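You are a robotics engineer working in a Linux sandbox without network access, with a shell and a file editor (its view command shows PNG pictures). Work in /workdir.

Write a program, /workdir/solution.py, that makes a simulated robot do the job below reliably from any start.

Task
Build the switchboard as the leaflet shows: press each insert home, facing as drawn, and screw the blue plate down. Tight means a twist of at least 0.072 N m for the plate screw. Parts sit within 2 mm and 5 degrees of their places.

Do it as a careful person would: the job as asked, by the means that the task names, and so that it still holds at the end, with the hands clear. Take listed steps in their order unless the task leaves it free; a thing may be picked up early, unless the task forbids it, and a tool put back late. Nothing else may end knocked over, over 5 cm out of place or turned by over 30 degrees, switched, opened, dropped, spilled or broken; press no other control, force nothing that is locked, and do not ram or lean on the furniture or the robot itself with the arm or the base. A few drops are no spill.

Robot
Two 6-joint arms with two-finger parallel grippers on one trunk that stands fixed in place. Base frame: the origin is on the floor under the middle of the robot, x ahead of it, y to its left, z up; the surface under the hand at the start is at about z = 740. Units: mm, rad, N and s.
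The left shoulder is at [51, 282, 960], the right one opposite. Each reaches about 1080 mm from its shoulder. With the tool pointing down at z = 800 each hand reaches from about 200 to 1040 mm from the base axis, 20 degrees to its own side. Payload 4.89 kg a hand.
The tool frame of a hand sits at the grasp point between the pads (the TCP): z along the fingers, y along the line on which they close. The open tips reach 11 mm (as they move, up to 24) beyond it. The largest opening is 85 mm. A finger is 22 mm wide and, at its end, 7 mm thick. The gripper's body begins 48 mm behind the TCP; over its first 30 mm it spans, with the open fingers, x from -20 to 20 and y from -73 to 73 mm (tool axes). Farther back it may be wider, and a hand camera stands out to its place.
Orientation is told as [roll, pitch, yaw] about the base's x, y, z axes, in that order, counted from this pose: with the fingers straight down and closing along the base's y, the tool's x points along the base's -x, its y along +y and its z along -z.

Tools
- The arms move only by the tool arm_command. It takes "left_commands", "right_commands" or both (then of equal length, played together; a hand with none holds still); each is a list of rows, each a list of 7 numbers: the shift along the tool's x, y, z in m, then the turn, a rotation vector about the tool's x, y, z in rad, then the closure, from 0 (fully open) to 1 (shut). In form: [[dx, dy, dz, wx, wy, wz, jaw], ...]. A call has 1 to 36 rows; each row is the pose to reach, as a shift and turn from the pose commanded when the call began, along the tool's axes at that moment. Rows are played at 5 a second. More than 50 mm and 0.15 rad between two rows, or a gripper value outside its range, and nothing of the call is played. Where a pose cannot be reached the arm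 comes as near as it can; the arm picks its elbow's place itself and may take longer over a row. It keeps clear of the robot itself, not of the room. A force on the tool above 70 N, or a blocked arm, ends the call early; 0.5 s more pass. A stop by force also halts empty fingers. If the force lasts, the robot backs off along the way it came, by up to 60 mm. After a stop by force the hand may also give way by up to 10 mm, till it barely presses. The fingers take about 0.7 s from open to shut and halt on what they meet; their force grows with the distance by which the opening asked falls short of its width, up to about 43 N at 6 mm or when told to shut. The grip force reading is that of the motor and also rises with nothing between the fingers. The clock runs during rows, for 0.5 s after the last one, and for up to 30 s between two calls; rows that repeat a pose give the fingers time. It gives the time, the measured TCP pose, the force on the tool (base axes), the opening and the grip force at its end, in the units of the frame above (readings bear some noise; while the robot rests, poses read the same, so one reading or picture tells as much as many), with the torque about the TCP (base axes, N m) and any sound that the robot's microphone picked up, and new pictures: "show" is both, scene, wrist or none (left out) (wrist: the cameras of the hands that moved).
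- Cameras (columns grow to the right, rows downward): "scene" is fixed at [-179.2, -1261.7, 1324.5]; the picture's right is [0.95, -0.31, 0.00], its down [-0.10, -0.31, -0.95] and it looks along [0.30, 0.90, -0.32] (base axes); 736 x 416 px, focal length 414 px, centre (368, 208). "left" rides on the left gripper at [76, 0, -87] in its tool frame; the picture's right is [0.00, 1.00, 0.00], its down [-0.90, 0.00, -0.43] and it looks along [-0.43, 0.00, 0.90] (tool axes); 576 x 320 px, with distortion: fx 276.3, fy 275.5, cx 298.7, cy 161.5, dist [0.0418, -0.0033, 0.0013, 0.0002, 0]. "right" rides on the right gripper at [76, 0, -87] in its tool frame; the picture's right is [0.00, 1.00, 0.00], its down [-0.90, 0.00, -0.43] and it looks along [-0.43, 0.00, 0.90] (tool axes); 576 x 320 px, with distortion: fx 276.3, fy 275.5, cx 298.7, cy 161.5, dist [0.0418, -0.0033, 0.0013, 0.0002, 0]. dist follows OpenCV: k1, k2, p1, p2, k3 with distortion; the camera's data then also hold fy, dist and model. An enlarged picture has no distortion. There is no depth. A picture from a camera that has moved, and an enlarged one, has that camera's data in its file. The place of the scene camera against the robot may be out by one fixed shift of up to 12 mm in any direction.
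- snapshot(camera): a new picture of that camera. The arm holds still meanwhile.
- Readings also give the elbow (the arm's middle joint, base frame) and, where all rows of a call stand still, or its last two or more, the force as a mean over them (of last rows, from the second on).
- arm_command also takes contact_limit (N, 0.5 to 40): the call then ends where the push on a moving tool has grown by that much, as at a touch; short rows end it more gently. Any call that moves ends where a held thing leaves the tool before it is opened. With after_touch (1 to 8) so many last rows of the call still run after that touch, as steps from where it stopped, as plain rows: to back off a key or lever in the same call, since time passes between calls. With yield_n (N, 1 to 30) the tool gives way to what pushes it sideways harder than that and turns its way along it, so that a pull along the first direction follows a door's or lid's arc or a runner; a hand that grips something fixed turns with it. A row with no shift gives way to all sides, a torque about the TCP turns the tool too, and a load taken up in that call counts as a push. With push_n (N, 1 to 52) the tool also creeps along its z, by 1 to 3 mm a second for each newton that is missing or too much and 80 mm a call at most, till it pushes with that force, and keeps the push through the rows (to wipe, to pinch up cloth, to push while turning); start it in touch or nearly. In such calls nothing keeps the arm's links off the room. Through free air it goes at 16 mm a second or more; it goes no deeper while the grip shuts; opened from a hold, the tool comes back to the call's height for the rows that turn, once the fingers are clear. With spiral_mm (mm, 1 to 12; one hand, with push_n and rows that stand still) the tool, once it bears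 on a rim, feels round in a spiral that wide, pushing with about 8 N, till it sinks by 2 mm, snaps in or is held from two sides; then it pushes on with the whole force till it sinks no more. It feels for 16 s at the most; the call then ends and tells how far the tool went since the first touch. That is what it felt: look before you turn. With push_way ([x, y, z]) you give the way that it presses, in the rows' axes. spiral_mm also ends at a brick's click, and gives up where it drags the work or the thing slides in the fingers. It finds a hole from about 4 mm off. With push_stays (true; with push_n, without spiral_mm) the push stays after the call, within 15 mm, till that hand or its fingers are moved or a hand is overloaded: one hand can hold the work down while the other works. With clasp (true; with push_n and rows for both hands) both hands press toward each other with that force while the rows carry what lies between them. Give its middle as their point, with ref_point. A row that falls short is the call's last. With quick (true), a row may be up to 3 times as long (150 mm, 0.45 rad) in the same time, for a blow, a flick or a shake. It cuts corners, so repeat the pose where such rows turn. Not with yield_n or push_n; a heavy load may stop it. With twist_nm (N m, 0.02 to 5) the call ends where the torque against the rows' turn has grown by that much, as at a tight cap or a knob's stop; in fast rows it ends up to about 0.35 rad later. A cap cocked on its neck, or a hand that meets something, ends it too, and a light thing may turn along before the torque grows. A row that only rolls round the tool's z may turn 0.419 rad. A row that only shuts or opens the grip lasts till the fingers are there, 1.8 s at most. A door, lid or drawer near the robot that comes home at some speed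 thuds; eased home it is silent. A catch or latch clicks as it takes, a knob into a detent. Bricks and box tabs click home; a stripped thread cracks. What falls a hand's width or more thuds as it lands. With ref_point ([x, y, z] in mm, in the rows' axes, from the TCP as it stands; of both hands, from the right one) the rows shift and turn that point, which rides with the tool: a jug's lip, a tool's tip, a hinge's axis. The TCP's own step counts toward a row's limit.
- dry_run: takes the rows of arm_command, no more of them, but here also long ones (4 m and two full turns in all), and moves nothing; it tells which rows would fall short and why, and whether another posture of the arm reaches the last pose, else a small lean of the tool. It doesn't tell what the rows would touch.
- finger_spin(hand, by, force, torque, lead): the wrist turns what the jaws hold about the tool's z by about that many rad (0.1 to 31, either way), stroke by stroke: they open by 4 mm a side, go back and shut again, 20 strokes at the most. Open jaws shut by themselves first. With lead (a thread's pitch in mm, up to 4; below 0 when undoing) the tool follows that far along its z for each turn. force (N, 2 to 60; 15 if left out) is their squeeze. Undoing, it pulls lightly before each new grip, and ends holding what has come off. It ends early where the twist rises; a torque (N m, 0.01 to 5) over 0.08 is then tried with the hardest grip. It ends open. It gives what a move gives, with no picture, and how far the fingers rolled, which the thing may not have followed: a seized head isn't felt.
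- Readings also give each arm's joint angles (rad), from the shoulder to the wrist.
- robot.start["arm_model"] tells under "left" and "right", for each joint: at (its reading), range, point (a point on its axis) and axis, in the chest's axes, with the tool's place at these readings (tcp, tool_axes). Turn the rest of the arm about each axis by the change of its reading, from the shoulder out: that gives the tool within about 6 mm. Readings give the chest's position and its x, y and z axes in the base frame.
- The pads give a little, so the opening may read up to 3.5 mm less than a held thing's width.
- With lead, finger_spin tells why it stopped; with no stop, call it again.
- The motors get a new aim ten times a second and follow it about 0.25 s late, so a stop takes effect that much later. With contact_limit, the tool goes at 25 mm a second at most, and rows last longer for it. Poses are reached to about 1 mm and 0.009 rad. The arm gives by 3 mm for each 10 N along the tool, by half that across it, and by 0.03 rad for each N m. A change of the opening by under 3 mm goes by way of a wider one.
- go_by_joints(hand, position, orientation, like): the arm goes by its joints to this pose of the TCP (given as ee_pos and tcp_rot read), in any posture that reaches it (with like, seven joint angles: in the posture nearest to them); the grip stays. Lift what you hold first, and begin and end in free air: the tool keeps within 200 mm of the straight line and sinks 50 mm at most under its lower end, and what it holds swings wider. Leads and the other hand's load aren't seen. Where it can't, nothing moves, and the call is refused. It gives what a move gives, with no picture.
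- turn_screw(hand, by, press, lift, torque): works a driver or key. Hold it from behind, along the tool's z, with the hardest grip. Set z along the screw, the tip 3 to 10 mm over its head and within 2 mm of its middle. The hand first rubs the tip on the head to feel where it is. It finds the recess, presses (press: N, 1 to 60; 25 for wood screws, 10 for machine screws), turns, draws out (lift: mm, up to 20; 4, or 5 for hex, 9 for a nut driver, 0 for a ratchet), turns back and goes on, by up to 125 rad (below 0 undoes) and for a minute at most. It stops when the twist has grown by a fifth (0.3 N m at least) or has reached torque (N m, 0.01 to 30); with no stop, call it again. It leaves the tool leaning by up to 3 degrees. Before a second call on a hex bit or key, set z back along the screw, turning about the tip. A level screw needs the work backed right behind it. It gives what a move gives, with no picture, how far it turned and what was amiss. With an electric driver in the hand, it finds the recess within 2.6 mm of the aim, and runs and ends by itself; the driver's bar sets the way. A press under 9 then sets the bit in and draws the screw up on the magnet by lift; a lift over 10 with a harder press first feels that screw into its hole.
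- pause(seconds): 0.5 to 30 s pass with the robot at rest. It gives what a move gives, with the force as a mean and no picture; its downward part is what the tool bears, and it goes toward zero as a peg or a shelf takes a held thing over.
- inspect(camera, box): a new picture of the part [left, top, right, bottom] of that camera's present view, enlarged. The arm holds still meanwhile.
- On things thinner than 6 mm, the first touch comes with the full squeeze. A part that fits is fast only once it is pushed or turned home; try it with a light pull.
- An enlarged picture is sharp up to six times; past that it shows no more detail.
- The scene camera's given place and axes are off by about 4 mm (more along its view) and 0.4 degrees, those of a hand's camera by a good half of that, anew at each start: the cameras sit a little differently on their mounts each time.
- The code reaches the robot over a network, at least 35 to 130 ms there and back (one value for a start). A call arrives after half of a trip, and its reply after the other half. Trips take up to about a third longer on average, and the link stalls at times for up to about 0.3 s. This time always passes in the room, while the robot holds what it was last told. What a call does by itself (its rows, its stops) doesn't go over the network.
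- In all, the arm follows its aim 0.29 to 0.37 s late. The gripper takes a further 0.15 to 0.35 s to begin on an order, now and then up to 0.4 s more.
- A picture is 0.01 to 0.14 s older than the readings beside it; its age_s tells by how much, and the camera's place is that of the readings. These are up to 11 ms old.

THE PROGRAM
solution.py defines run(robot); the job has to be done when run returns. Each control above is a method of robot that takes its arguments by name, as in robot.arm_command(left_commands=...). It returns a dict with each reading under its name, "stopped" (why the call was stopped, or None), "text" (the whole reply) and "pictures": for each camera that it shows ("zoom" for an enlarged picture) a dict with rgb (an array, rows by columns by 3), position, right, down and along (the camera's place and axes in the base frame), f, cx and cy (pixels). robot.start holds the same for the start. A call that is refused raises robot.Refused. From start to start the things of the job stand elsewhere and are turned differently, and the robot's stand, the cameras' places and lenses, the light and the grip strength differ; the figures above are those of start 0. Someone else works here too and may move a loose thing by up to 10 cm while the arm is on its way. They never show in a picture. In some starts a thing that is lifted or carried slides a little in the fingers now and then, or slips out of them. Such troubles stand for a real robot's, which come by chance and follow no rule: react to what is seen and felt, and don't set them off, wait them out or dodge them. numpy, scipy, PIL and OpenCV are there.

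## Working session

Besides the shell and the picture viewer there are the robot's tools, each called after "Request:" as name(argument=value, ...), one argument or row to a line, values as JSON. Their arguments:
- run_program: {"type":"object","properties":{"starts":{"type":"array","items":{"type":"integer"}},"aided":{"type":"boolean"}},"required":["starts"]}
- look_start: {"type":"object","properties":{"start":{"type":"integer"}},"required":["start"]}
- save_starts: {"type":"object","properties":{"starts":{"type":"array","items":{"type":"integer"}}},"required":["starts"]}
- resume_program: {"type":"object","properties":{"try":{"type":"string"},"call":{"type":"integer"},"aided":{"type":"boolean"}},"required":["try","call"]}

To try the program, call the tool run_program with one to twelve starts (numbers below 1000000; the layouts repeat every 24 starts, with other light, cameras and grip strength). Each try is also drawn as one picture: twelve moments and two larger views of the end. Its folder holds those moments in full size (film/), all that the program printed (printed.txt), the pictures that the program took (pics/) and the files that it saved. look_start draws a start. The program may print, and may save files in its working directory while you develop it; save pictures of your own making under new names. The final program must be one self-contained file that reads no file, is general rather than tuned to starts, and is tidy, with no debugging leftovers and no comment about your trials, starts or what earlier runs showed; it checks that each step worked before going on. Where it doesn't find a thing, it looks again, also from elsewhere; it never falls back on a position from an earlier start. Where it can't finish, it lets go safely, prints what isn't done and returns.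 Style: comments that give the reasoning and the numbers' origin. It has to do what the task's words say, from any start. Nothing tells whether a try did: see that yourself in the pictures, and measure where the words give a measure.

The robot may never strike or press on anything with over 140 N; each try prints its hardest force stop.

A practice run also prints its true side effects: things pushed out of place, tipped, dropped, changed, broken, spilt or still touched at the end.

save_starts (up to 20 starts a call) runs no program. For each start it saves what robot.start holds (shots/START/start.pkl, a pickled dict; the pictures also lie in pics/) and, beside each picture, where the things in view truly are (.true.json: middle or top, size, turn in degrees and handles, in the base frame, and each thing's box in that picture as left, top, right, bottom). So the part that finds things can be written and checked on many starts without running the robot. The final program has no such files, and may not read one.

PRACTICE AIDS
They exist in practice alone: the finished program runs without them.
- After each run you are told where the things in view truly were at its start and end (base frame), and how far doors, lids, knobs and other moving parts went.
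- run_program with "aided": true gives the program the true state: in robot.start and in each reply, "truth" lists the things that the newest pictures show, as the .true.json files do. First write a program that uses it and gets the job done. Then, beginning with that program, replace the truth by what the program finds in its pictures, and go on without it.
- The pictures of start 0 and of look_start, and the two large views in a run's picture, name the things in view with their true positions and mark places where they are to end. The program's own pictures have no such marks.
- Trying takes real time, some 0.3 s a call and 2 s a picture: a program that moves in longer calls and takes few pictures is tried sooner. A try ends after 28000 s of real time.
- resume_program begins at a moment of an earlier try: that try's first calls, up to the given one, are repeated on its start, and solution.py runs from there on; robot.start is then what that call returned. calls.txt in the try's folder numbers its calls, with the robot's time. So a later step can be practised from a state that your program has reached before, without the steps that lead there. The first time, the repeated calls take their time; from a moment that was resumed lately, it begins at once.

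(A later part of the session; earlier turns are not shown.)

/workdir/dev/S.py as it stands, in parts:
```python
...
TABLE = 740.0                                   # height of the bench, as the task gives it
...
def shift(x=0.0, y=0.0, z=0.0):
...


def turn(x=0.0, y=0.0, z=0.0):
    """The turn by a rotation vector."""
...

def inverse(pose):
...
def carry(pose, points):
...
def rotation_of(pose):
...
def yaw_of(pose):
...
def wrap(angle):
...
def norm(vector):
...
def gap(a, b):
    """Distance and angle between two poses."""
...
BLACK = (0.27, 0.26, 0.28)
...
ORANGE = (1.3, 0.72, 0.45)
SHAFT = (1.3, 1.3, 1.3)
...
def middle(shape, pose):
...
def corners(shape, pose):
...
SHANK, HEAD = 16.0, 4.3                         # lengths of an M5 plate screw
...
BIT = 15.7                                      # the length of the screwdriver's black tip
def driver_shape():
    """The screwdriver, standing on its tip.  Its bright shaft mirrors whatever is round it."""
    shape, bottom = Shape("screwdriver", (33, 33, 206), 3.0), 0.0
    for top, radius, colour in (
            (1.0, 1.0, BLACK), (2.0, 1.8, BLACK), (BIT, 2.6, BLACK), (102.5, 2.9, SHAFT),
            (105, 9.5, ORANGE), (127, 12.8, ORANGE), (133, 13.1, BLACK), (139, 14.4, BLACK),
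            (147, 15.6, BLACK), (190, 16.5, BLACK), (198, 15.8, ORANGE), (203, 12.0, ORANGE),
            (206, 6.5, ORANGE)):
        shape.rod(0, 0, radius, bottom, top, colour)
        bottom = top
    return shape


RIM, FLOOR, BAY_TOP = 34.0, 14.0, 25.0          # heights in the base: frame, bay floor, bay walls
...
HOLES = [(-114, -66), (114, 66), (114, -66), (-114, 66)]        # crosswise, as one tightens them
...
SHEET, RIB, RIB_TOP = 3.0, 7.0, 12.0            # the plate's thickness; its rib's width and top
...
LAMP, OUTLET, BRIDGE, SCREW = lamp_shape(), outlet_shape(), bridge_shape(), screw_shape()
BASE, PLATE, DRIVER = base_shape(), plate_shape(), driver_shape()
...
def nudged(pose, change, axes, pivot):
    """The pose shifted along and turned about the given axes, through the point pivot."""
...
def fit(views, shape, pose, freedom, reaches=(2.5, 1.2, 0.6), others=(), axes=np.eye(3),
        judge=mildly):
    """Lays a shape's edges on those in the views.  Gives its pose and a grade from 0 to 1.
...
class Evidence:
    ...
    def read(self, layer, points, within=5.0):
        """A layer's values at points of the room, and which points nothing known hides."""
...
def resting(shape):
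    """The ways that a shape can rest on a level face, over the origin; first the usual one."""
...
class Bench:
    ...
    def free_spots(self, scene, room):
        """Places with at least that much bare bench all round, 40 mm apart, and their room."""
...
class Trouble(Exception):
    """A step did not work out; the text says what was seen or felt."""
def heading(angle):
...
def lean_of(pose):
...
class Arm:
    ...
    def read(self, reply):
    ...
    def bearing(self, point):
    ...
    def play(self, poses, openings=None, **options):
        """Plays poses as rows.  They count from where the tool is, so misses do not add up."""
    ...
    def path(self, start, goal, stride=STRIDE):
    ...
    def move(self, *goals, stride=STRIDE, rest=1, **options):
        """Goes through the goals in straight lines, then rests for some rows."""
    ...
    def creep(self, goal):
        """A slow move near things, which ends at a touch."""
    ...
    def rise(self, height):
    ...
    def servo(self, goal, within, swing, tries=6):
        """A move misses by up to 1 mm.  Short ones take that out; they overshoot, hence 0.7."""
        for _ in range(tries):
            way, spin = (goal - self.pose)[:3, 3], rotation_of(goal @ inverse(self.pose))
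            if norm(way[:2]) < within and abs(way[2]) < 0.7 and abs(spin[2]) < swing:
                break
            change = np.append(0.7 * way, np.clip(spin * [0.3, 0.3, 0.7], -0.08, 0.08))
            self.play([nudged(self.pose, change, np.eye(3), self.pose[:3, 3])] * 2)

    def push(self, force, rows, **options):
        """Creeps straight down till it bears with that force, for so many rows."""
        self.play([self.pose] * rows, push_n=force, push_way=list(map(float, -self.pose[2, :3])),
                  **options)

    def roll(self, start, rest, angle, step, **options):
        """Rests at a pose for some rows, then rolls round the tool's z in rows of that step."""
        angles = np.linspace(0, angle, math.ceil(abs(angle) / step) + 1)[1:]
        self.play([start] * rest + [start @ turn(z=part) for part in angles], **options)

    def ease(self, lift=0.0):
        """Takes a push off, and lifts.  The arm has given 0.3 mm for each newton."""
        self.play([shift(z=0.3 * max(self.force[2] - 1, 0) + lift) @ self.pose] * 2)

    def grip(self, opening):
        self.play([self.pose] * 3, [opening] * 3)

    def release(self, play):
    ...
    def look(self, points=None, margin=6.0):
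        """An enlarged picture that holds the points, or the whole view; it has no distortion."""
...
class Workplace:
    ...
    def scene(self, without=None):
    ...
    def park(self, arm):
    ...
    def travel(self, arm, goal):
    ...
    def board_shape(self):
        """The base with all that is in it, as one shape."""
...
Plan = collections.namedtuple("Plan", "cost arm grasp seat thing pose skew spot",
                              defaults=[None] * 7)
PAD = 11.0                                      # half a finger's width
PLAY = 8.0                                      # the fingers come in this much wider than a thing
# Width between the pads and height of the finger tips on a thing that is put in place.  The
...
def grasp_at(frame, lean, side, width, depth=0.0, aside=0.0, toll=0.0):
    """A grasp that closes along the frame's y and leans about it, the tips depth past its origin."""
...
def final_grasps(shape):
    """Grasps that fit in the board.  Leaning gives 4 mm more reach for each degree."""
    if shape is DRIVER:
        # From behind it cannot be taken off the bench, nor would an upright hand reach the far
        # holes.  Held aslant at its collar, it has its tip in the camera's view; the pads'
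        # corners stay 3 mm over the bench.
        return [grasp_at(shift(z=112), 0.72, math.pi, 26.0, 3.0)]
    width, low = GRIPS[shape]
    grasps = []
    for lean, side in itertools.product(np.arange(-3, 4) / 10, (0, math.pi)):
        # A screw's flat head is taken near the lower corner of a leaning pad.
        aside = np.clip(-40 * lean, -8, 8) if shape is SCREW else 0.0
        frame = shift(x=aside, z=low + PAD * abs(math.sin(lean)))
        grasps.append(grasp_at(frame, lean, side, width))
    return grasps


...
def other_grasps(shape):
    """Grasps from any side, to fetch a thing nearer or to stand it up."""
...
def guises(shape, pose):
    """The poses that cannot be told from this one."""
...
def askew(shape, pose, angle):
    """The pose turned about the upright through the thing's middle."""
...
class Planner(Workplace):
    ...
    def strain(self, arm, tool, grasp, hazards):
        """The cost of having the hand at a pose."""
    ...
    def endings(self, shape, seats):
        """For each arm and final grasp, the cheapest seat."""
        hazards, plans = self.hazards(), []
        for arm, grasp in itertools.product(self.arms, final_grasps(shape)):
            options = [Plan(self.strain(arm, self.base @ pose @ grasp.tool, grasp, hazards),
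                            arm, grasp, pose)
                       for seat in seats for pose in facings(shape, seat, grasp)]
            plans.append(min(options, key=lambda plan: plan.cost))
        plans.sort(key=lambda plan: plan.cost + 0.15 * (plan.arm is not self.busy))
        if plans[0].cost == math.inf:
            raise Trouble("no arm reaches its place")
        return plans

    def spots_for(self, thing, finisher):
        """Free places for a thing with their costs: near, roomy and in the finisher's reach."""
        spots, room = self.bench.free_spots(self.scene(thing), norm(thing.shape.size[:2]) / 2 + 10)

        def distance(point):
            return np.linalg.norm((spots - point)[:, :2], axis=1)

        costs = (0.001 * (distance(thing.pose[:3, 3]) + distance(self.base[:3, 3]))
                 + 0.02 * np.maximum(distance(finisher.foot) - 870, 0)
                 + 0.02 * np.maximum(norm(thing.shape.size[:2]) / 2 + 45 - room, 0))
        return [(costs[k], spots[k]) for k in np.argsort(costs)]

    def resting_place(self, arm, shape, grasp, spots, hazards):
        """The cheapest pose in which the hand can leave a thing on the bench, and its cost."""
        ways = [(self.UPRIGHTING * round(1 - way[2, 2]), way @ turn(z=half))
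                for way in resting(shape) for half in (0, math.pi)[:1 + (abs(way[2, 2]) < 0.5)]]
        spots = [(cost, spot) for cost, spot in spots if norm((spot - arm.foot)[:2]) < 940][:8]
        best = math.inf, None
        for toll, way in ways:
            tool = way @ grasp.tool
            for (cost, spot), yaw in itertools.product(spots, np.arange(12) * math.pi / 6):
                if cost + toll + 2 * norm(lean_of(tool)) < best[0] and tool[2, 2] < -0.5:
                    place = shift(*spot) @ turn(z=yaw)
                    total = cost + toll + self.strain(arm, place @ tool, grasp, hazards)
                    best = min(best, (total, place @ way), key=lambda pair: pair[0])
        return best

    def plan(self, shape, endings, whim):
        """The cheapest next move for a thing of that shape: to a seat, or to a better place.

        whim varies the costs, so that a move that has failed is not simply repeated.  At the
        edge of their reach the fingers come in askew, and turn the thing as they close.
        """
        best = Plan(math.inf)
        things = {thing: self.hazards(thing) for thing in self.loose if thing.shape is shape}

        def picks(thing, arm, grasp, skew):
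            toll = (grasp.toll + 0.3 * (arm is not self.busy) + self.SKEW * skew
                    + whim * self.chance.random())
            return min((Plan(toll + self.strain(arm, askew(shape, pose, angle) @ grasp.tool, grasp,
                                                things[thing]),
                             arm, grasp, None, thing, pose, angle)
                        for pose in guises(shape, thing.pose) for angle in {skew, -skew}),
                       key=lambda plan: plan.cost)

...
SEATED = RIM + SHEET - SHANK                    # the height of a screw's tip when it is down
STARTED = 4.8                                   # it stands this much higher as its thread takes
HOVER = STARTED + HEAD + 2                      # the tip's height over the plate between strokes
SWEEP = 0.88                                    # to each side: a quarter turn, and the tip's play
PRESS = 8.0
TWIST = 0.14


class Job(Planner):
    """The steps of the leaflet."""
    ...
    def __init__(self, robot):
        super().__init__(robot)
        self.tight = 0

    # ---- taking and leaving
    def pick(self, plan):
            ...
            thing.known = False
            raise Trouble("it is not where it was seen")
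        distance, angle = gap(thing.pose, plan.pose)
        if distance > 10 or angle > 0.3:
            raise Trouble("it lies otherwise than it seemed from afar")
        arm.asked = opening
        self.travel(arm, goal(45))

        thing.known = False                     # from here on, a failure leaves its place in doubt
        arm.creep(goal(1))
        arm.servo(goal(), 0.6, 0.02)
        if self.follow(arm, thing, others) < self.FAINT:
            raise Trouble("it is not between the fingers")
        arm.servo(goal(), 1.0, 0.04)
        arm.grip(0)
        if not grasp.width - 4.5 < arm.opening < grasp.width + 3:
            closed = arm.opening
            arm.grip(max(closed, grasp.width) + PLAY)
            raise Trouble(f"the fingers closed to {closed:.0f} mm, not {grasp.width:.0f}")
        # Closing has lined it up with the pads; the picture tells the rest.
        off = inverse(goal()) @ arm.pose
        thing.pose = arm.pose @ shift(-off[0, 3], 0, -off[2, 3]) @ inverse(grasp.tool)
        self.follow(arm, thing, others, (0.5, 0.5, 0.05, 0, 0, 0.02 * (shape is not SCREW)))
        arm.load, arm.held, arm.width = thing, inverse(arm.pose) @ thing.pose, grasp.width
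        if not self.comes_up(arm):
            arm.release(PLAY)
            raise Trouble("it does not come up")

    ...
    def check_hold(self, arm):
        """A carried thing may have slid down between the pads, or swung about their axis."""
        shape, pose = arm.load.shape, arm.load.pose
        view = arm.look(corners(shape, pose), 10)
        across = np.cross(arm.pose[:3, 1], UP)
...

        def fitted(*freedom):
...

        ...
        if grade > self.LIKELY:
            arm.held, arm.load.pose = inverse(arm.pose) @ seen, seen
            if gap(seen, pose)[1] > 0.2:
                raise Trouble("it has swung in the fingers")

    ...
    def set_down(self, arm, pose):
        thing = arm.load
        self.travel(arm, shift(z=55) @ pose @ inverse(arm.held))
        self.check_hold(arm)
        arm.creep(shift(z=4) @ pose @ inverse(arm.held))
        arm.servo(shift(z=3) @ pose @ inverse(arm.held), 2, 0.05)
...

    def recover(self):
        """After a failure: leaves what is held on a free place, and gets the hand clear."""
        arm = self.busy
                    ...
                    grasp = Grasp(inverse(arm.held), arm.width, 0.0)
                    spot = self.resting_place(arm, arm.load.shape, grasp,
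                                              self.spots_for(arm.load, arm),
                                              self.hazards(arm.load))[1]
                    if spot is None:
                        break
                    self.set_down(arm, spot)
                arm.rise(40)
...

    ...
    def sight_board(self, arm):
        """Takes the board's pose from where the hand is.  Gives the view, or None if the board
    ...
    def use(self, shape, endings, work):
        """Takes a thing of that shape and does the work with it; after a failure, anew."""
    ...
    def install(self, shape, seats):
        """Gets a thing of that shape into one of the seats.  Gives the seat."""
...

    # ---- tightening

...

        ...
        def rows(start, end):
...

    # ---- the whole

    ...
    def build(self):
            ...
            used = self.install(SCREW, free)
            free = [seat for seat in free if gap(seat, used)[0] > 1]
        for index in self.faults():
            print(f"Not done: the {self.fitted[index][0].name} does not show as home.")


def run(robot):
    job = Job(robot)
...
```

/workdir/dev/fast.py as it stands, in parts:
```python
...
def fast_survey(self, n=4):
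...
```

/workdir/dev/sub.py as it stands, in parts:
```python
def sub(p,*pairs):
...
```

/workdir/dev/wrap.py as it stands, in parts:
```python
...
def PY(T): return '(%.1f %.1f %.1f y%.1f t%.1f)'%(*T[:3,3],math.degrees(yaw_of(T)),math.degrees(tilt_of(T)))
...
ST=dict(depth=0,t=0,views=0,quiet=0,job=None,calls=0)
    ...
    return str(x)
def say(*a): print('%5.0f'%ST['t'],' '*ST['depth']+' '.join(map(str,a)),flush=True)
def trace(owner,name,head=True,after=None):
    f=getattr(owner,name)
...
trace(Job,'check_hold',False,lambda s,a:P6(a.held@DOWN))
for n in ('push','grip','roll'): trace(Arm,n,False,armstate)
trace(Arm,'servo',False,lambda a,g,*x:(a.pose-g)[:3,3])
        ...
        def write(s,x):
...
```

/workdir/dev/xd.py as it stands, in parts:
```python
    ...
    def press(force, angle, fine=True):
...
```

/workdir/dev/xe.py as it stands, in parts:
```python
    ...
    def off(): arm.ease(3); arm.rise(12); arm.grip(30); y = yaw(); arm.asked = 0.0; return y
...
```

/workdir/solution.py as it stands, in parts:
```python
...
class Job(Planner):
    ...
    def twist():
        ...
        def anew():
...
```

View /workdir/runs/030_start13/film.png

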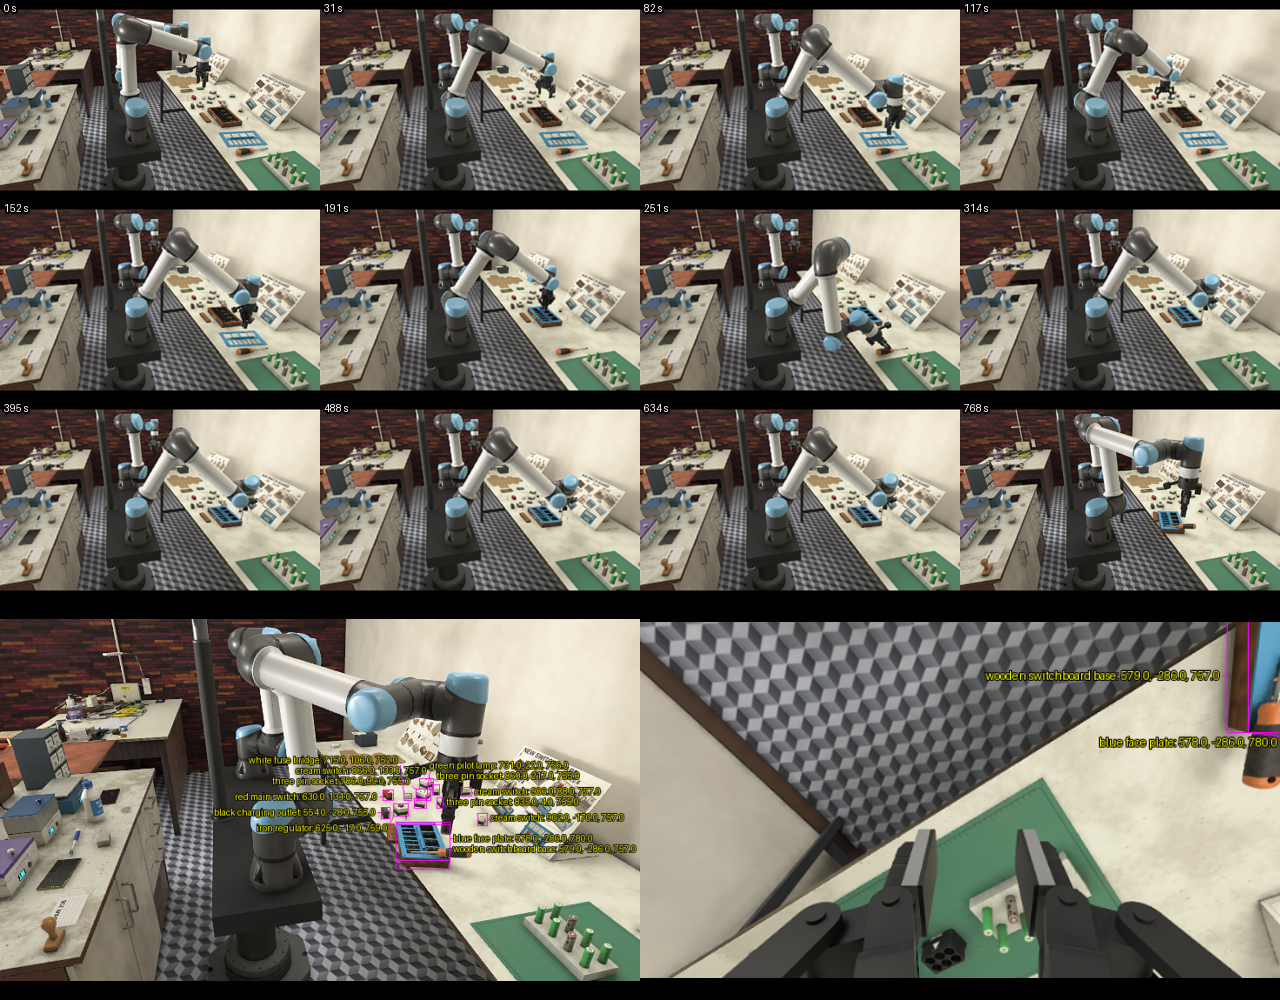

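```bash
cd /workdir; cat src/35_search.py; cat dev/t26.py dev/t30.py
```

```text
# ----------------------------------------------------------------------------------- search

def bench_colour(rgb):
    """The bare bench's colour at each pixel: the smoothed mean of the bright, plain pixels."""
    small = cv2.resize(rgb, None, fx=0.25, fy=0.25, interpolation=cv2.INTER_AREA)
    light = small.min(2)
    field = np.median(small[light >= 0.7 * np.percentile(light, 90)], 0)
    for spread in 0.3, 0.2:
        ratio = np.log((small + 1) / (field + 1))
        plain = (abs(ratio.mean(2)) < spread) & (np.ptp(ratio, axis=2) < 0.08)
        weight = plain.astype(np.float32)
        field = ((cv2.GaussianBlur(small * weight[..., None], (0, 0), 12) + 0.01 * field)
                 / (cv2.GaussianBlur(weight, (0, 0), 12)[..., None] + 0.01))
    return cv2.resize(field.astype(np.float32), rgb.shape[1::-1]) + 1


def tones(colours):
    """Colours in units where 1 is a plain difference: 35 % in brightness, or 15 % in hue."""
    logs = np.log(np.asarray(colours, np.float32) + 0.15)
    light = logs.mean(-1, keepdims=True)
    return (logs - light) / 0.15 + light / 0.6


def mismatch(seen, meant):
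    """From 0 for like tones up to 1, so that no odd pixel outweighs the others.  Blur and glare
    pale a strong colour, so it may be off by 0.4 of its own distance from the bench's."""
    off, strength = seen - meant, meant - PLAIN
    square = np.einsum("...k,...k", off, off)
    return square / (square + 1 + 0.16 * np.einsum("...k,...k", strength, strength))


PLAIN = tones(BENCH)
FAR = 1e4                                       # the depth where nothing known is in the way


class Evidence:
    """What a view shows beyond the things whose places are known."""

    def __init__(self, view, scene):
        self.view, self.eye = view, view.camera[:3, 3]
        pixels = np.mgrid[0.5:view.height:2, 0.5:view.width:2].transpose(1, 2, 0)[..., ::-1]
        rays = view.rays(pixels.reshape(-1, 2))
        depth, colour, hand = (
            cv2.resize(layer.reshape(*pixels.shape[:2], -1).astype(np.float32),
                       (view.width, view.height), interpolation=cv2.INTER_NEAREST)
            for layer in (*render(scene, self.eye, rays), render(view.blinds, self.eye, rays)[0]))
        # The hand is drawn only roughly, so it is taken to hide 6 px more all round.
        self.depth = np.minimum(depth, cv2.erode(np.minimum(hand, FAR), np.ones((13, 13))))
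        tone = tones(view.rgb / bench_colour(view.rgb))
        colour = cv2.GaussianBlur(colour, (0, 0), 1.0)
        # What is known may lie in a soft shadow, and be 2 px off.
        shaded = tones(0.8 * colour)
        self.odd = np.min([mismatch(tone, tones(colour))]
                          + [mismatch(tone, np.roll(shaded, step, (0, 1)))
                             for step in ((0, 0), (2, 0), (-2, 0), (0, 2), (0, -2))], 0)
        self.news = (tone - tones(colour)) * np.where(depth < FAR, self.odd ** 2, 1)[..., None]
        self.layers = np.dstack([tone, self.odd])

    def read(self, layer, points, within=5.0):
        """A layer's values at points of the room, and which points nothing known hides."""
        pixels = self.view.pixels(points).astype(np.float32)
        depth = cv2.remap(self.depth, pixels, None, cv2.INTER_NEAREST)
        distance = np.sqrt(np.einsum("...k,...k", points - self.eye, points - self.eye))
        return (cv2.remap(layer, pixels, None, cv2.INTER_LINEAR),
                (depth > distance - within) & self.view.inside(pixels))


def grid_of(low, high, step, level):
    y, x = np.mgrid[low[1]:high[1] + step / 2:step, low[0]:high[0] + step / 2:step]
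    return np.dstack([x, y, np.full(x.shape, level)])


def scan(evidence, shape, way, low, high, count, allowed=lambda spots: True):
    """Tries a shape, resting that way, at every place and heading between low and high.

    The views are laid over each other at the height of its top, and compared with the shape
    drawn likewise.  Gives the best poses, each with its correlation.
    """
    box = corners(shape, way)
    step, level = min(shape.size.max() / 24, 4.0), box[:, 2].max()
    if is_round(shape):                         # it has no flat top that would show
        step, level = max(step, 1.2), box[:, 2].mean()
    pad = math.ceil((np.linalg.norm(box[:, :2], axis=1).max() + 7) / step)
    margin = np.full(2, pad * step)
    spots = grid_of(-margin, margin, step, level)
    drawn = 0
    for angle in np.arange(6) * math.pi / 3:
        eye = np.append(180 * heading(angle), level + 360)
        rays = (spots - eye).reshape(-1, 3)
        colour = render([(shape, way)], eye, rays / np.linalg.norm(rays, axis=1)[:, None])[1]
        drawn += tones(cv2.GaussianBlur(colour.reshape(spots.shape), (0, 0), 0.8)) / 6
    window = (abs(spots[..., :2]) < box[:, :2].max(0) + 6).all(2).astype(np.float32)

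    spots = grid_of(low - margin, high + margin, step, level)
    picture, seen = np.zeros(spots.shape, np.float32), np.zeros(spots.shape[:2], np.float32)
    for item in evidence:
        news, free = item.read(item.news, spots)
        weight = free * (400 / np.linalg.norm(spots - item.eye, axis=2)) ** 4    # near is sharp
        picture += weight[..., None] * news
        seen += weight
    picture /= seen[..., None] + 0.05
    layers = [*cv2.split(picture), (picture ** 2).sum(2)]

    facings = shape.facings if abs(way[2, 2]) > 0.9 else 1
    yaws = np.arange(0, 2 * math.pi / facings, min(math.pi / 18, 12 / shape.size.max()))
    scores = []
    for yaw in yaws[:1] if shape is SCREW and way[2, 2] > 0.9 else yaws:
        spin = cv2.getRotationMatrix2D((pad, pad), -math.degrees(yaw), 1)
        mask, model = (cv2.warpAffine(layer, spin, window.shape, borderMode=cv2.BORDER_REPLICATE)
                       for layer in (window, drawn))
        mask /= mask.sum()
        model -= np.tensordot(mask, model, 2)
        *means, square = (cv2.matchTemplate(layer, mask, cv2.TM_CCORR) for layer in layers)
        shared = cv2.matchTemplate(picture, model * mask[..., None], cv2.TM_CCORR)
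        scores.append(2 * shared / (square - sum(mean ** 2 for mean in means)
                                    + (mask[..., None] * model ** 2).sum()))
    best, found = np.max(scores, 0) * allowed(spots[pad:-pad, pad:-pad]), []
    while len(found) < count and best.max() > 0.25:
        i, j = np.unravel_index(best.argmax(), best.shape)
        yaw = yaws[np.argmax([score[i, j] for score in scores])]
        found.append((shift(*spots[i + pad, j + pad, :2]) @ turn(z=yaw) @ way, best[i, j]))
        cv2.circle(best, (int(j), int(i)), round(0.45 * shape.size.max() / step), 0, -1)
    return found


@functools.lru_cache(None)
def samples(shape):
    """Patches of a shape's surface: places, normals, tones when level and upright, and areas."""
    step = math.sqrt(shape.size @ np.roll(shape.size, 1)) / 18          # about 650 patches
    centre, rows = shape.size * UP / 2, []
    for axis, side in itertools.product(range(3), (-1, 1)):
        normal, u, v = np.roll(np.diag(shape.size), -axis, 0)
        normal = side * normal / shape.size[axis]
        counts = np.array([max(2, round(norm(edge) / step)) for edge in (u, v)])
        shares = (np.array(list(np.ndindex(*counts))) + 0.5) / counts - 0.5
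        eye = centre + 1e5 * normal
        rays = (centre + shares @ [u, v] - eye) / 1e5
        depths, colours = shape.cast(eye, rays, normal)
        rows += [[*(eye + ray * depth), *normal, *tones(colour), *tones(colour * SIDE_LIGHT),
                  norm(u) * norm(v) / counts.prod()]
                 for ray, depth, colour in zip(rays, depths, colours) if depth < np.inf]
    rows = np.array(rows, np.float32)
    # Small marks tell the shapes apart, so a rare colour counts for more.
    _, colour, count = np.unique(rows[:, 6:9], axis=0, return_inverse=True, return_counts=True)
    rows[:, 12] *= np.minimum(np.sqrt(count.max() / count), 4)[colour.ravel()]
    return np.split(rows, [3, 6, 9, 12], 1)


def gains(evidence, shape, poses):
    """For many poses: how much of what is odd in the views the shape's patches would explain."""
    points, normals, level, upright, area = samples(shape)
    poses = poses.astype(np.float32)
    spots = points @ poses[:, :3, :3].transpose(0, 2, 1) + poses[:, None, :3, 3]
    meant = upright + np.clip(poses[:, 2, :3] @ normals.T, 0, 1)[..., None] * (level - upright)
    total = 0
    for item in evidence:
        layers, free = item.read(item.layers, spots, 3.0)
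        sight = np.einsum("nk,nkj->nj", item.eye - poses[:, :3, 3], poses[:, :3, :3])
        facing = np.maximum(sight @ normals.T, 0) / np.linalg.norm(sight, axis=1)[:, None]
        total += ((layers[..., 3] - mismatch(layers[..., :3], meant)) * facing * free) @ area[:, 0]
    return total


def breed(evidence, shape, spots, chance):
    """Finds a thing that may lie anyhow on others, near one of the spots.

    Of many random poses the best ones, no two alike, are kept and varied ever less.
    """
    size, centre = shape.size.max(), shift(z=shape.size[2] / 2)
    ways = np.array(resting(shape)) @ centre
    poses = ways[chance.integers(len(ways), size=3000)]
    spin = Rotation.from_rotvec(np.outer(chance.uniform(-math.pi, math.pi, len(poses)), UP))
    poses[:, :3, :3] = spin.as_matrix() @ poses[:, :3, :3]
    poses[:, :3, 3] += spots[chance.integers(len(spots), size=len(poses))]
    for vary, count in zip(np.geomspace(1, 0.08, 12), np.geomspace(50, 5, 12)):
        noise = vary * chance.normal(size=(len(poses), 6))
        noise[::30] = 0
        poses[:, :3, 3] += noise[:, :3] * size / 8
        noise[:, 3:] *= min(0.3, 15 / size)
        poses[:, :3, :3] = Rotation.from_rotvec(noise[:, 3:]).as_matrix() @ poses[:, :3, :3]
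        rest, best = poses[np.argsort(-gains(evidence, shape, poses @ inverse(centre)))], []
        while len(rest) and len(best) < count:
            best.append(rest[0])
            rest = rest[(np.linalg.norm((rest - rest[0])[:, :3, 3], axis=1) > size / 3)
                        | (np.einsum("nij,ij->n", rest[:, :3, :3], rest[0, :3, :3]) < 2.6)]
        poses = np.repeat(best, 30, 0)
    return list(best @ inverse(centre))


def is_flat(shape):
    return shape.size[0] == BASE.size[0]


def is_round(shape):
    return not len(shape.blocks)


def resting(shape):
    """The ways that a shape can rest on a level face, over the origin; first the usual one."""
    if is_flat(shape):
        return [np.eye(4)]
    if shape is DRIVER:                         # on its handle, the tip toward x and a little down
        return [shift(z=12.0) @ turn(y=0.06 - math.pi / 2) @ shift(z=-shape.size[2] / 2)]
    if shape is SCREW:                          # it lies on the rims of its head and of its tip
        return [np.eye(4), shift(z=3.7) @ turn(y=math.pi / 2 - 0.15) @ shift(z=-shape.size[2] / 2)]
    size = np.minimum(shape.size, [99, 99, CAP])
    turns = [np.eye(4), turn(y=math.pi / 2), turn(x=math.pi / 2), turn(y=math.pi)]
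    return [shift(z=abs(way[2, :3]) @ size / 2) @ way @ shift(z=-size[2] / 2) for way in turns]


def twins(shape, pose):
    """The pose, and those in which the shape fills the same room but shows other marks."""
    if is_round(shape):
        return [pose]
    count = (4 if shape.size[0] == shape.size[1] else 2) // shape.facings
    poses = [pose @ turn(z=2 * math.pi * k / count) for k in range(count)]
    if pose[2, 2] < 0.7:
        poses += [pose @ shift(z=min(shape.size[2], CAP)) @ turn(y=math.pi) for pose in poses]
    return poses


def tilt_of(pose):
    return math.acos(np.clip(pose[2, 2], -1, 1))


def is_level(shape, pose):
    """Whether a pose is one of those in which a thing rests on the bench itself."""
    return any(abs(way[2, 3] + TABLE - pose[2, 3]) < 5 and abs(way[2, 2] - pose[2, 2]) < 1e-6
               for way in resting(shape))


def leeway(shape, pose, loose=False):
    """How far a thing may be off its pose.  One view tells the distance of a small thing only
    to 2 mm, so its height and tilt are kept unless it is to be fitted loose."""
    spin = 0.0 if shape is SCREW and tilt_of(pose) < 0.1 else 1.0
    if loose:
        return 30, 30, 6, 0.2, 0.2, spin
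    return 30, 30, 0.7 if is_flat(shape) else 0.05, 0, 0, spin


def recognise(views, shape, pose, others, reach):
    """Fits a shape near a pose, in all the ways that it may face.  Gives pose and grade."""
    views = [view for view in views if view.inside(view.pixels(middle(shape, pose)))]
    loose = len(views) > 1 and (shape is DRIVER or not is_level(shape, pose))
    freedom = leeway(shape, pose, loose)
    swing = freedom[5] * min(0.2, 2 * reach / shape.size.max())
    judge = mildly if shape is SCREW else strictly
    return max((fit(views, shape, sweep(views, shape, twin, reach, swing, others), freedom,
                    (4, 2.5, 1.2, 0.6)[not loose:], others, judge=judge)
                for twin in twins(shape, pose)), key=lambda result: result[1])
import sys; sys.path.insert(0,'dev')
from S import *
class R: pass
for s in range(24):
    r=R(); r.start=pickle.load(open('shots/%d/start.pkl'%s,'rb'))
    A=[Arm(r,k) for k in('right','left')]
    T=truth_all(s); base=[p for sh,p in T if sh is BASE]
    if not base: print(s,'no base'); continue
    base=base[0]; out=[]
    phi=0.8
    # tool in driver frame: driver z up, hand leaning toward +x
    tool=shift(z=111)@turn(y=-phi)@DOWN@shift(z=6-tip_depth(25))
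    for x,y in HOLES:
        p=carry(base,[x,y,RIM+SHEET+8]); o=[]
        for a in A:
            best=max((min(a.posture(shift(*p)@turn(z=a.bearing(p)+m+w)@tool)[0] for w in(-.9,0,.9)),m) for m in np.arange(-.5,.51,.1))
            inner=min(norm((a.posture(shift(*p)@turn(z=a.bearing(p)+best[1]+w)@tool)[3][1]-a.foot)[:2]) for w in (-.9,0,.9))
            o.append('%4.0f:%4.0f(%.1f)%s'%(norm((p-a.foot)[:2]),best[0],best[1],'!' if inner<230 else ' '))
        out.append('/'.join(o))
    print('%2d'%s,'%4.0f %4.0f'%tuple(base[:2,3]),' | '.join(out))
print(A[0].roll_limit, r.start['arm_model']['right']['range'], tool)
import sys; sys.path.insert(0,'dev')
from S import *
class R: pass
A=[]
for s in range(24):
    r=R(); r.start=pickle.load(open('shots/%d/start.pkl'%s,'rb')); A.append((Arm(r,'right'),[p for sh,p in truth_all(s) if sh is BASE][0]))
print(np.array([[*a.mount[:3,3],math.acos(a.mount[2,2]),a.lens[0],*a.lens[1],*a.frame,*a.foot] for a,_ in A]).T)
for G in 112,115:
  for phi in .64,.68,.72,.76,.8:
    g=grasp_at(shift(z=G),phi,math.pi,26,5); tip=inverse(g.tool)[:3,3]; vs=[]; sp=[]
    for a,base in A:
        l=carry(inverse(a.mount),tip); vs.append(a.lens[1][1]+a.lens[0]*l[1]/l[2])
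        for x,y in HOLES:
            p=carry(base,[x,y,RIM+SHEET+12])
            sp.append(min(a.posture(shift(*p)@turn(z=a.bearing(p)+math.pi+w)@g.tool)[0] for w in(-.88,0,.88)))
    print(G,phi,tip,'v %.0f..%.0f'%(min(vs),max(vs)),np.sort(sp)[:4])
```

```bash
cd /workdir; cp -r src /tmp/src_before_tight; cat dev/sub.py; python3 - <<'EOF'
import sys; sys.path.insert(0,'dev')
from sub import sub
sub('src/20_shapes.py',
'''            (1.0, 1.0, BLACK), (2.0, 1.8, BLACK), (BIT, 2.6, BLACK), (102.5, 2.9, SHAFT),
            (105, 9.5, ORANGE), (127, 12.8, ORANGE), (133, 13.1, BLACK), (139, 14.4, BLACK),
            (147, 15.6, BLACK), (190, 16.5, BLACK), (198, 15.8, ORANGE), (203, 12.0, ORANGE),
            (206, 6.5, ORANGE)):''',
'''            (1.0, 1.0, BLACK), (2.0, 1.8, BLACK), (BIT, 2.6, BLACK), (45, 2.9, SHAFT),
            (75, 2.9, SHAFT), (102.5, 2.9, SHAFT), (105, 9.5, ORANGE), (127, 12.8, ORANGE),
            (133, 13.1, BLACK), (139, 14.4, BLACK), (147, 15.6, BLACK), (190, 16.5, BLACK),
            (198, 15.8, ORANGE), (203, 12.0, ORANGE), (206, 6.5, ORANGE)):''')
sub('src/40_arm.py',
'''        """A move misses by up to 1 mm.  Short ones take that out; they overshoot, hence 0.7."""
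        for _ in range(tries):
            way, spin = (goal - self.pose)[:3, 3], rotation_of(goal @ inverse(self.pose))
            if norm(way[:2]) < within and abs(way[2]) < 0.7 and abs(spin[2]) < swing:
                break
            change = np.append(0.7 * way, np.clip(spin * [0.3, 0.3, 0.7], -0.08, 0.08))
            self.play([nudged(self.pose, change, np.eye(3), self.pose[:3, 3])] * 2)
''',
'''        """A move misses by up to 1 mm, at the TCP or at the foot of the load.  Short ones take
        that out; they overshoot, hence 0.7."""
        foot = self.held[:3, 3] if self.load else np.zeros(3)
        for _ in range(tries):
            way, spin = carry(goal - self.pose, foot), rotation_of(goal @ inverse(self.pose))
            if norm(way[:2]) < within and abs(way[2]) < 0.7 and abs(spin[2]) < swing:
                break
            change = np.append(0.7 * way, np.clip(spin * [0.3, 0.3, 0.7], -0.08, 0.08))
            self.play([nudged(self.pose, change, np.eye(3), carry(self.pose, foot))] * 2)
''',
'''    def roll(self, start, rest, angle, step, **options):
        """Rests at a pose for some rows, then rolls round the tool's z in rows of that step."""
        angles = np.linspace(0, angle, math.ceil(abs(angle) / step) + 1)[1:]
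        self.play([start] * rest + [start @ turn(z=part) for part in angles], **options)

''', '',
'''    def push(self, force, rows, **options):
        """Creeps straight down till it bears with that force, for so many rows."""
        self.play([self.pose] * rows, push_n=force, push_way=list(map(float, -self.pose[2, :3])),
                  **options)
''',
'''    def press(self, force, poses, **options):
        """Creeps straight down till it bears with that force, and keeps it through the poses."""
        self.play(poses, push_n=force, push_way=list(map(float, -self.pose[2, :3])), **options)

    def push(self, force, rows, **options):
        self.press(force, [self.pose] * rows, **options)
''',
'''    def ease(self, lift=0.0):
        """Takes a push off, and lifts.  The arm has given 0.3 mm for each newton."""
        self.play([shift(z=0.3 * max(self.force[2] - 1, 0) + lift) @ self.pose] * 2)

    def grip(self, opening):
        self.play([self.pose] * 3, [opening] * 3)
''',
'''    def ease(self):
        """Takes a push off.  The arm has given 0.3 mm for each newton."""
        self.play([shift(z=0.3 * max(self.force[2] - 1, 0)) @ self.pose] * 2)

    def grip(self, opening):
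        self.play([self.pose] * 3, [opening] * 3)

    def hold(self, pose):
        """Takes the load to be at that pose."""
        self.held, self.load.pose = inverse(self.pose) @ pose, pose
''')
sub('src/45_plan.py',
'''        spots, room = self.bench.free_spots(self.scene(thing), norm(thing.shape.size[:2]) / 2 + 10)
''',
'''        radius = norm(corners(thing.shape, resting(thing.shape)[0]).max(0)[:2])
        spots, room = self.bench.free_spots(self.scene(thing), radius + 10)
''',
'''np.maximum(norm(thing.shape.size[:2]) / 2 + 45 - room, 0))''','''np.maximum(radius + 45 - room, 0))''',
'''    def resting_place(self, arm, shape, grasp, spots, hazards):
        """The cheapest pose in which the hand can leave a thing on the bench, and its cost."""
''',
'''    def resting_place(self, arm, shape, grasp, spots, hazards, ending=None):
        """The cheapest pose in which the hand can leave a thing on the bench, and its cost.

        Only the screwdriver has to lie a certain way for the grasp of its ending.
        """
''',
'''                    total = cost + toll + self.strain(arm, place @ tool, grasp, hazards)
''',
'''                    total = cost + toll + self.strain(arm, place @ tool, grasp, hazards)
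                    if shape is DRIVER and ending:
                        total += self.strain(ending.arm, guises(shape, place @ way)[0]
                                             @ ending.grasp.tool, ending.grasp, hazards)
''',
'''                                                    things[thing])
''','''                                                    things[thing], endings[0])
''')

s=open('src/50_job.py').read()
a=s.index('    # ---- tightening'); b=s.index('    # ---- the whole')
s=s[:a]+'''    # ---- the screwdriver

    def upright(self, arm, spot, height, swing=0.0):
        """The screwdriver's pose with its tip that high over a spot of the plate.  The hand is on
        the arm's side of it, swung round it by that angle."""
        point = carry(self.base, [*spot, RIM + SHEET + height])
        return shift(*point) @ turn(z=arm.bearing(point) + math.pi + swing)

    def poised(self, arm, *where):
        return self.upright(arm, *where) @ inverse(arm.held)

    def tip_height(self, arm):
        return arm.load.pose[2, 3] - self.base[2, 3] - RIM - SHEET

    def check_driver(self, arm):
        """It may have slid down between the pads, or swung about their axis."""
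        pose, view = arm.load.pose, arm.look(corners(DRIVER, arm.load.pose))
        starts = [nudged(pose, np.array([0, 0, -drop, 0, swing, 0]), pose[:3, :3],
                         middle(DRIVER, pose)) for drop in (0, 5) for swing in (0, -0.07, 0.07)]
        seen, grade = max((fit([view], DRIVER, start, (1, 0.3, 3, 0.02, 0.05, 0), (3, 1.5, 0.6),
                               self.scene(), pose[:3, :3], strictly) for start in starts),
                          key=lambda result: result[1])
        if grade > self.FAINT:
            arm.hold(seen)
        return grade > self.FAINT

    def sight_tip(self, arm):
        """Fits the tip, and the corner of the board under it, in one enlarged picture.  Tells
        whether the tip was within 3 mm of its place; a slide would look just like a swing."""
        pose = arm.load.pose
        view = arm.look(pose[None, :3, 3], 28)
        seen, grade = fit([view], DRIVER, pose, (0.1, 0.1, 0.01, 0.02, 0.05, 0), (2.5, 1.2, 0.5),
                          self.scene(), pose[:3, :3], lambda marks, outline: marks)
        if grade < self.LIKELY:
            return False
        arm.hold(seen)
        view.blinds.append((DRIVER, seen))
        base, grade = fit([view], self.board_shape(), self.base, (1, 1, 0.01, 0, 0, 0.002))
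        if grade > self.LIKELY:
            self.base = base
        return gap(seen, pose)[0] < 3

    def lower_tip(self, arm, by):
        """A picture tells only the line on which the tip lies.  Takes it to be that much lower on
        this line: the screwdriver has slid along its axis and swung about its middle."""
        pose = arm.load.pose
        line, axis = (pose - arm.pose @ arm.mount @ arm.fix)[:3, 3], pose[:3, 2]
        way = -by * line / line[2]
        change = np.append(way @ axis * axis, np.cross(way, axis) / (DRIVER.size[2] / 2))
        arm.hold(nudged(pose, change, np.eye(3), middle(DRIVER, pose)))

    def find_tip(self, arm, hole):
        """Touches the plate beside a screw, which tells how far the tip stands out."""
        spot = hole[0] - math.copysign(15, hole[0]), hole[1]
        for _ in range(3):
            self.travel(arm, self.poised(arm, spot, 45))
            if not self.check_driver(arm):
                raise Trouble("it does not show in the fingers as it was taken")
            if self.sight_board(arm):
                break
        arm.move(self.poised(arm, spot, 40))
        arm.creep(self.poised(arm, spot, 12))
        arm.play(arm.path(arm.pose, self.poised(arm, spot, -8), 1.5), contact_limit=2.0)
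        if not arm.stopped:
            raise Trouble("its tip does not meet the plate")
        self.lower_tip(arm, self.tip_height(arm))
        self.sight_tip(arm)

    def wind_back(self, arm, hole, height):
        """Lifts the tip to that height, and only then swings to where a stroke starts.  Under the
        push the hand has given 0.45 mm for each newton."""
        height += 0.45 * max(arm.force[2], 0)
        lift, pose = height - self.tip_height(arm), arm.load.pose
        start = wrap(yaw_of(pose) - arm.bearing(pose[:3, 3]) - math.pi)
        swings = np.linspace(start, SWEEP, math.ceil(abs(SWEEP - start) / arm.SWING) + 1)
        arm.play([shift(z=share * lift) @ arm.pose for share in (0.5, 1, 1, 1)]
                 + [self.poised(arm, hole, height, swing) for swing in (*swings, SWEEP)])

    def stroke(self, arm, hole):
        """Turns a screw on by a quarter turn, swinging the hand round the screwdriver.  Tells
        whether the screw bore the twist."""
        arm.servo(self.poised(arm, hole, self.tip_height(arm), SWEEP), 0.6, 0.05, 3)
        arm.push(PRESS, 6)
        if self.tip_height(arm) < -1:
            return False
        # Each push swings the screwdriver in the pads a little, so the hand draws it back.
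        pose = arm.load.pose
        back = np.clip(0.5 + 40 * (norm(lean_of(inverse(arm.held))) - SLANT), -1.5, 2.0)
        tip = shift(*pose[:3, 3]) @ turn(z=yaw_of(pose))
        arm.press(PRESS, [tip @ turn(z=-2 * SWEEP * share) @ shift(x=back * share) @ inverse(tip)
                          @ arm.pose for share in np.arange(1, 14) / 13], twist_nm=TWIST)
        return "torque" in arm.stopped

    def tighten(self, arm, index):
        """Runs a screw down, till it has borne the twist in two strokes running.

        The height of the tip tells that it is in the recess.  Where it is far off what the
        strokes so far should give, the tip is found anew.
        """
        hole, since, stops = self.fitted[index][1][:2, 3], 0, 0
        for _ in range(60):                     # it takes 25 strokes
            if not since:
                self.find_tip(arm, hole)
                level = STARTED + DOWN_LEVEL
            self.wind_back(arm, hole, level + RECESS + 3.5)
            if not self.sight_tip(arm):
                since = 0
                continue
            stopped = self.stroke(arm, hole)
            height = self.tip_height(arm)
            level = max(level - QUARTER, DOWN_LEVEL) if since else height
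            if abs(height - level) > 1.2 or not 0.3 < level < STARTED + DOWN_LEVEL + 1:
                since = stops = 0
                continue
            self.lower_tip(arm, (height - level) / 2)
            self.fitted[index] = SCREW, shift(*hole, SEATED + max(level - DOWN_LEVEL, 0))
            stops = (stops + 1) * stopped
            since = (since + 1) % 10 or stopped
            if stops > 1:
                arm.move(shift(z=15) @ arm.pose, stride=4.0)
                if level > DOWN_LEVEL + 2:
                    raise Trouble(f"a screw binds {level - DOWN_LEVEL:.1f} mm over the plate")
                return
        raise Trouble("a screw does not come tight")

    def drivers(self):
        """The arms that can swing the screwdriver round the next screw, as endings."""
        grasp, hazards = final_grasps(DRIVER)[0], self.hazards()
        plans = [Plan(max(self.strain(arm, self.upright(arm, HOLES[self.tight], height, swing)
                                      @ grasp.tool, grasp, hazards)
                          for height in (0, 15) for swing in (-SWEEP, 0, SWEEP)),
                      arm, grasp, np.eye(4)) for arm in self.arms]
        return sorted((plan for plan in plans if plan.cost < math.inf), key=lambda plan: plan.cost)

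    def drive(self, arm, _):
        arm.rise(OVERHEAD)
        while self.tight < len(HOLES) and arm in [plan.arm for plan in self.drivers()]:
            self.tighten(arm, self.tight - len(HOLES))
            self.tight += 1
        self.recover()

    def homing(self, arm, grasp):
        """The cheapest way to lay the screwdriver where it was first taken, as an ending.  At
        the edge of reach it may lie 20 mm and 0.4 rad off."""
        hazards, plans = self.hazards(), []
        for way in np.zeros(2), *(20 * heading(k * math.pi / 4) for k in range(8)):
            for angle in np.arange(-4, 5) / 10:
                pose = shift(*way) @ askew(DRIVER, self.home, angle)
                cost = (self.strain(arm, pose @ grasp.tool, grasp, hazards) + 0.1 * norm(way)
                        + self.SKEW * abs(angle))
                plans.append(Plan(cost, arm, grasp, pose))
        return min(plans, key=lambda plan: plan.cost)

    def put_back(self):
        """Fetches the screwdriver home if it had to be left elsewhere."""
        thing = next(thing for thing in self.loose if thing.shape is DRIVER)
        if (not thing.known or norm(middle(DRIVER, thing.pose) - middle(DRIVER, self.home)) > 30
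                or thing.pose[:3, 2] @ self.home[:3, 2] < math.cos(0.45)):
            self.use(DRIVER, lambda: sorted(
                (self.homing(arm, grasp) for arm in self.arms for grasp in other_grasps(DRIVER)),
                key=lambda plan: plan.cost), self.set_down)

'''+s[b:]
open('src/50_job.py','w').write(s)
sub('src/50_job.py',
'''HOVER = STARTED + HEAD + 2                      # the tip's height over the plate between strokes
SWEEP = 0.88                                    # to each side: a quarter turn, and the tip's play
PRESS = 8.0
TWIST = 0.14
''',
'''QUARTER = 0.2                                   # an M5 screw sinks so far in a quarter turn
RECESS = 3.2                                    # the screwdriver's tip sinks so far into a head
DOWN_LEVEL = HEAD - RECESS                      # its height over the plate in a head that is down
SWEEP = 0.88                                    # to each side: a quarter turn, and the tip's play
PRESS = 6.0                                     # keeps the tip in the recess
TWIST = 0.14                                    # N m: the 0.072 asked, and room for the noise
OVERHEAD = 130.0                                # the screwdriver is turned up and down this high
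''',
'''        self.tight = 0
''','''        self.tight = 0                          # the count of screws that are
        self.home = None                        # where the screwdriver was first taken
''',
'''        thing.known = False                     # from here on, a failure leaves its place in doubt
''','''        thing.known = False                     # from here on, a failure leaves its place in doubt
        if shape is DRIVER and self.home is None:
            self.home = guises(shape, thing.pose)[0]
''',
'''        arm.load, arm.held, arm.width = thing, inverse(arm.pose) @ thing.pose, grasp.width
''','''        arm.load, arm.width = thing, grasp.width
        arm.hold(thing.pose)
''',
'''            arm.held, arm.load.pose = inverse(arm.pose) @ seen, seen
            if gap''','''            arm.hold(seen)
            if gap''',
'''        self.travel(arm, shift(z=55) @ pose @ inverse(arm.held))
        self.check_hold(arm)
''','''        if thing.shape is DRIVER:
            arm.rise(max(TABLE + OVERHEAD - corners(DRIVER, thing.pose)[:, 2].min(), 0))
            self.travel(arm, shift(z=OVERHEAD) @ pose @ inverse(arm.held))
        self.travel(arm, shift(z=55) @ pose @ inverse(arm.held))
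        (self.check_driver if thing.shape is DRIVER else self.check_hold)(arm)
''',
'''        """After a failure: leaves what is held on a free place, and gets the hand clear."""''',
'''        """Leaves what is held on a free place, or at its home, and gets the hand clear."""''',
'''                    spot = self.resting_place(arm, arm.load.shape, grasp,
                                              self.spots_for(arm.load, arm),
                                              self.hazards(arm.load))[1]
''','''                    spot = self.resting_place(arm, arm.load.shape, grasp,
                                              self.spots_for(arm.load, arm),
                                              self.hazards(arm.load))[1]
                    if arm.load.shape is DRIVER and self.homing(arm, grasp).cost < math.inf:
                        spot = self.homing(arm, grasp).seat
''',
'''            free = [seat for seat in free if gap(seat, used)[0] > 1]
''','''            free = [seat for seat in free if gap(seat, used)[0] > 1]
        self.fitted[-len(HOLES):] = [(SCREW, shift(*hole, SEATED + STARTED)) for hole in HOLES]
        while self.tight < len(HOLES):
            self.use(DRIVER, self.drivers, self.drive)
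        self.put_back()
''',
'''            print(f"Not done: the {self.fitted[index][0].name} does not show as home.")
''','''            print(f"Not done: the {self.fitted[index][0].name} does not show as home.")
''')
sub('src/45_plan.py',
'''        return [grasp_at(shift(z=112), 0.72, math.pi, 26.0, 3.0)]''','''        return [grasp_at(shift(z=112), SLANT, math.pi, 26.0, 3.0)]''',
'''PLAY = 8.0  ''','''SLANT = 0.72                                    # between the fingers and the screwdriver
PLAY = 8.0  ''',
'''        if plans[0].cost == math.inf:
            raise Trouble("no arm reaches its place")
        return plans
''','''        return plans
''',
'''        best = Plan(math.inf)
''','''        if not endings or endings[0].cost == math.inf:
            raise Trouble("no arm reaches its place")
        best = Plan(math.inf)
''')
EOF
cat > dev/xh.py <<'EOF'

# ---- dev: plate, screws, tightening, put back
def _build(self):
    self.park(self.arms[1]); fast_survey(self, 4)
    arm = self.arms[0]; robot = arm.robot
    self.install(PLATE, [shift(z=RIM)])
    n = min(2, len([t for t in self.loose if t.shape is SCREW]))
    HOLES[:] = sorted(HOLES, key=lambda h: norm((carry(self.base, [*h, 0]) - arm.foot)[:2]))[0:3:2][:n]
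    free = [shift(x, y, SEATED) for x, y in HOLES]
    while free:
        used = self.install(SCREW, free)
        free = [seat for seat in free if gap(seat, used)[0] > 1]
    self.fitted[-len(HOLES):] = [(SCREW, shift(*hole, SEATED + STARTED)) for hole in HOLES]
    while self.tight < len(HOLES):
        self.use(DRIVER, self.drivers, self.drive)
    self.put_back()
Job.build=_build
EOF
python3 - <<'EOF'
import sys; sys.path.insert(0,'/workdir/dev')
from sub import sub
sub('/workdir/dev/wrap.py', "for n in ('push','grip','roll'): trace(Arm,n,False,armstate)", """for n in ('push','grip'): trace(Arm,n,False,armstate)
_stroke=Job.stroke
def stroke(self,arm,hole):
    ST['mute']=1
    try: r=_stroke(self,arm,hole)
    finally: ST['mute']=0
    T=[]
    if 'truth' in arm.robot.start:
        p=carry(self.base,[*hole,0])[:2]
        T=[(t['yaw'],t['centre'][2]) for t in arm.robot.snapshot(camera=arm.side)['truth'] if t['name']=='plate screw' and norm(np.array(t['centre'][:2])-p)<12]
    pose=arm.load.pose
    say('K h%.1f'%self.tip_height(arm),'off',carry(inverse(self.base),pose[:3,3])[:2]-hole,'F',arm.force,'sw%.0f'%math.degrees(SWEEP-wrap(yaw_of(pose)-arm.bearing(pose[:3,3])-math.pi)),'held',arm.held[:3,3],'sl%.3f'%norm(lean_of(inverse(arm.held))),PY(self.base)[1:-6],ST.get('st',''),arm.stopped[30:50],[l for l in arm.text.split('\\n') if l.startswith(('heard','the '))] or '',T or '')
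    return r
Job.stroke=stroke
_sight=Job.sight_tip
def sight_tip(self,arm):
    ST['mute']=1; a=arm.load.pose; b=self.base
    try: r=_sight(self,arm)
    finally: ST['mute']=0
    ST['st']='v%d tip%s'%(ST['views']-1,(inverse(a)@arm.load.pose)[:2,3])
    if not r: say('sight_tip failed',ST['st'])
    return r
Job.sight_tip=sight_tip
_lower=Job.lower_tip
def lower_tip(self,arm,by):
    if abs(by)>0.35: say('lower_tip %.1f'%by)
    return _lower(self,arm,by)
Job.lower_tip=lower_tip""",
"def say(*a): print(", "def say(*a):\n    if not ST.get('mute'): print(")
EOF
dev/mk.sh dev/wrap.py dev/fast.py dev/xh.py; python3 -c "
import sys; sys.path.insert(0,'dev')
from S import *
g=final_grasps(DRIVER)[0]; print(norm(lean_of(g.tool)), g.tool, inverse(g.tool)[:3,3])"; python3 -m pyflakes solution.py 2>/dev/null | head
```

```text
def sub(p,*pairs):
    s=open(p).read()
    for a,b in zip(pairs[::2],pairs[1::2]):
        assert s.count(a)==1,(p,a,s.count(a)); s=s.replace(a,b)
    open(p,'w').write(s)
0.7199999999999999 [[  0.75  -0.    -0.66  13.78]
 [ -0.    -1.     0.     0.  ]
 [ -0.66   0.    -0.75 127.71]
 [  0.     0.     0.     1.  ]] [ 73.85  -0.   105.1 ]
```

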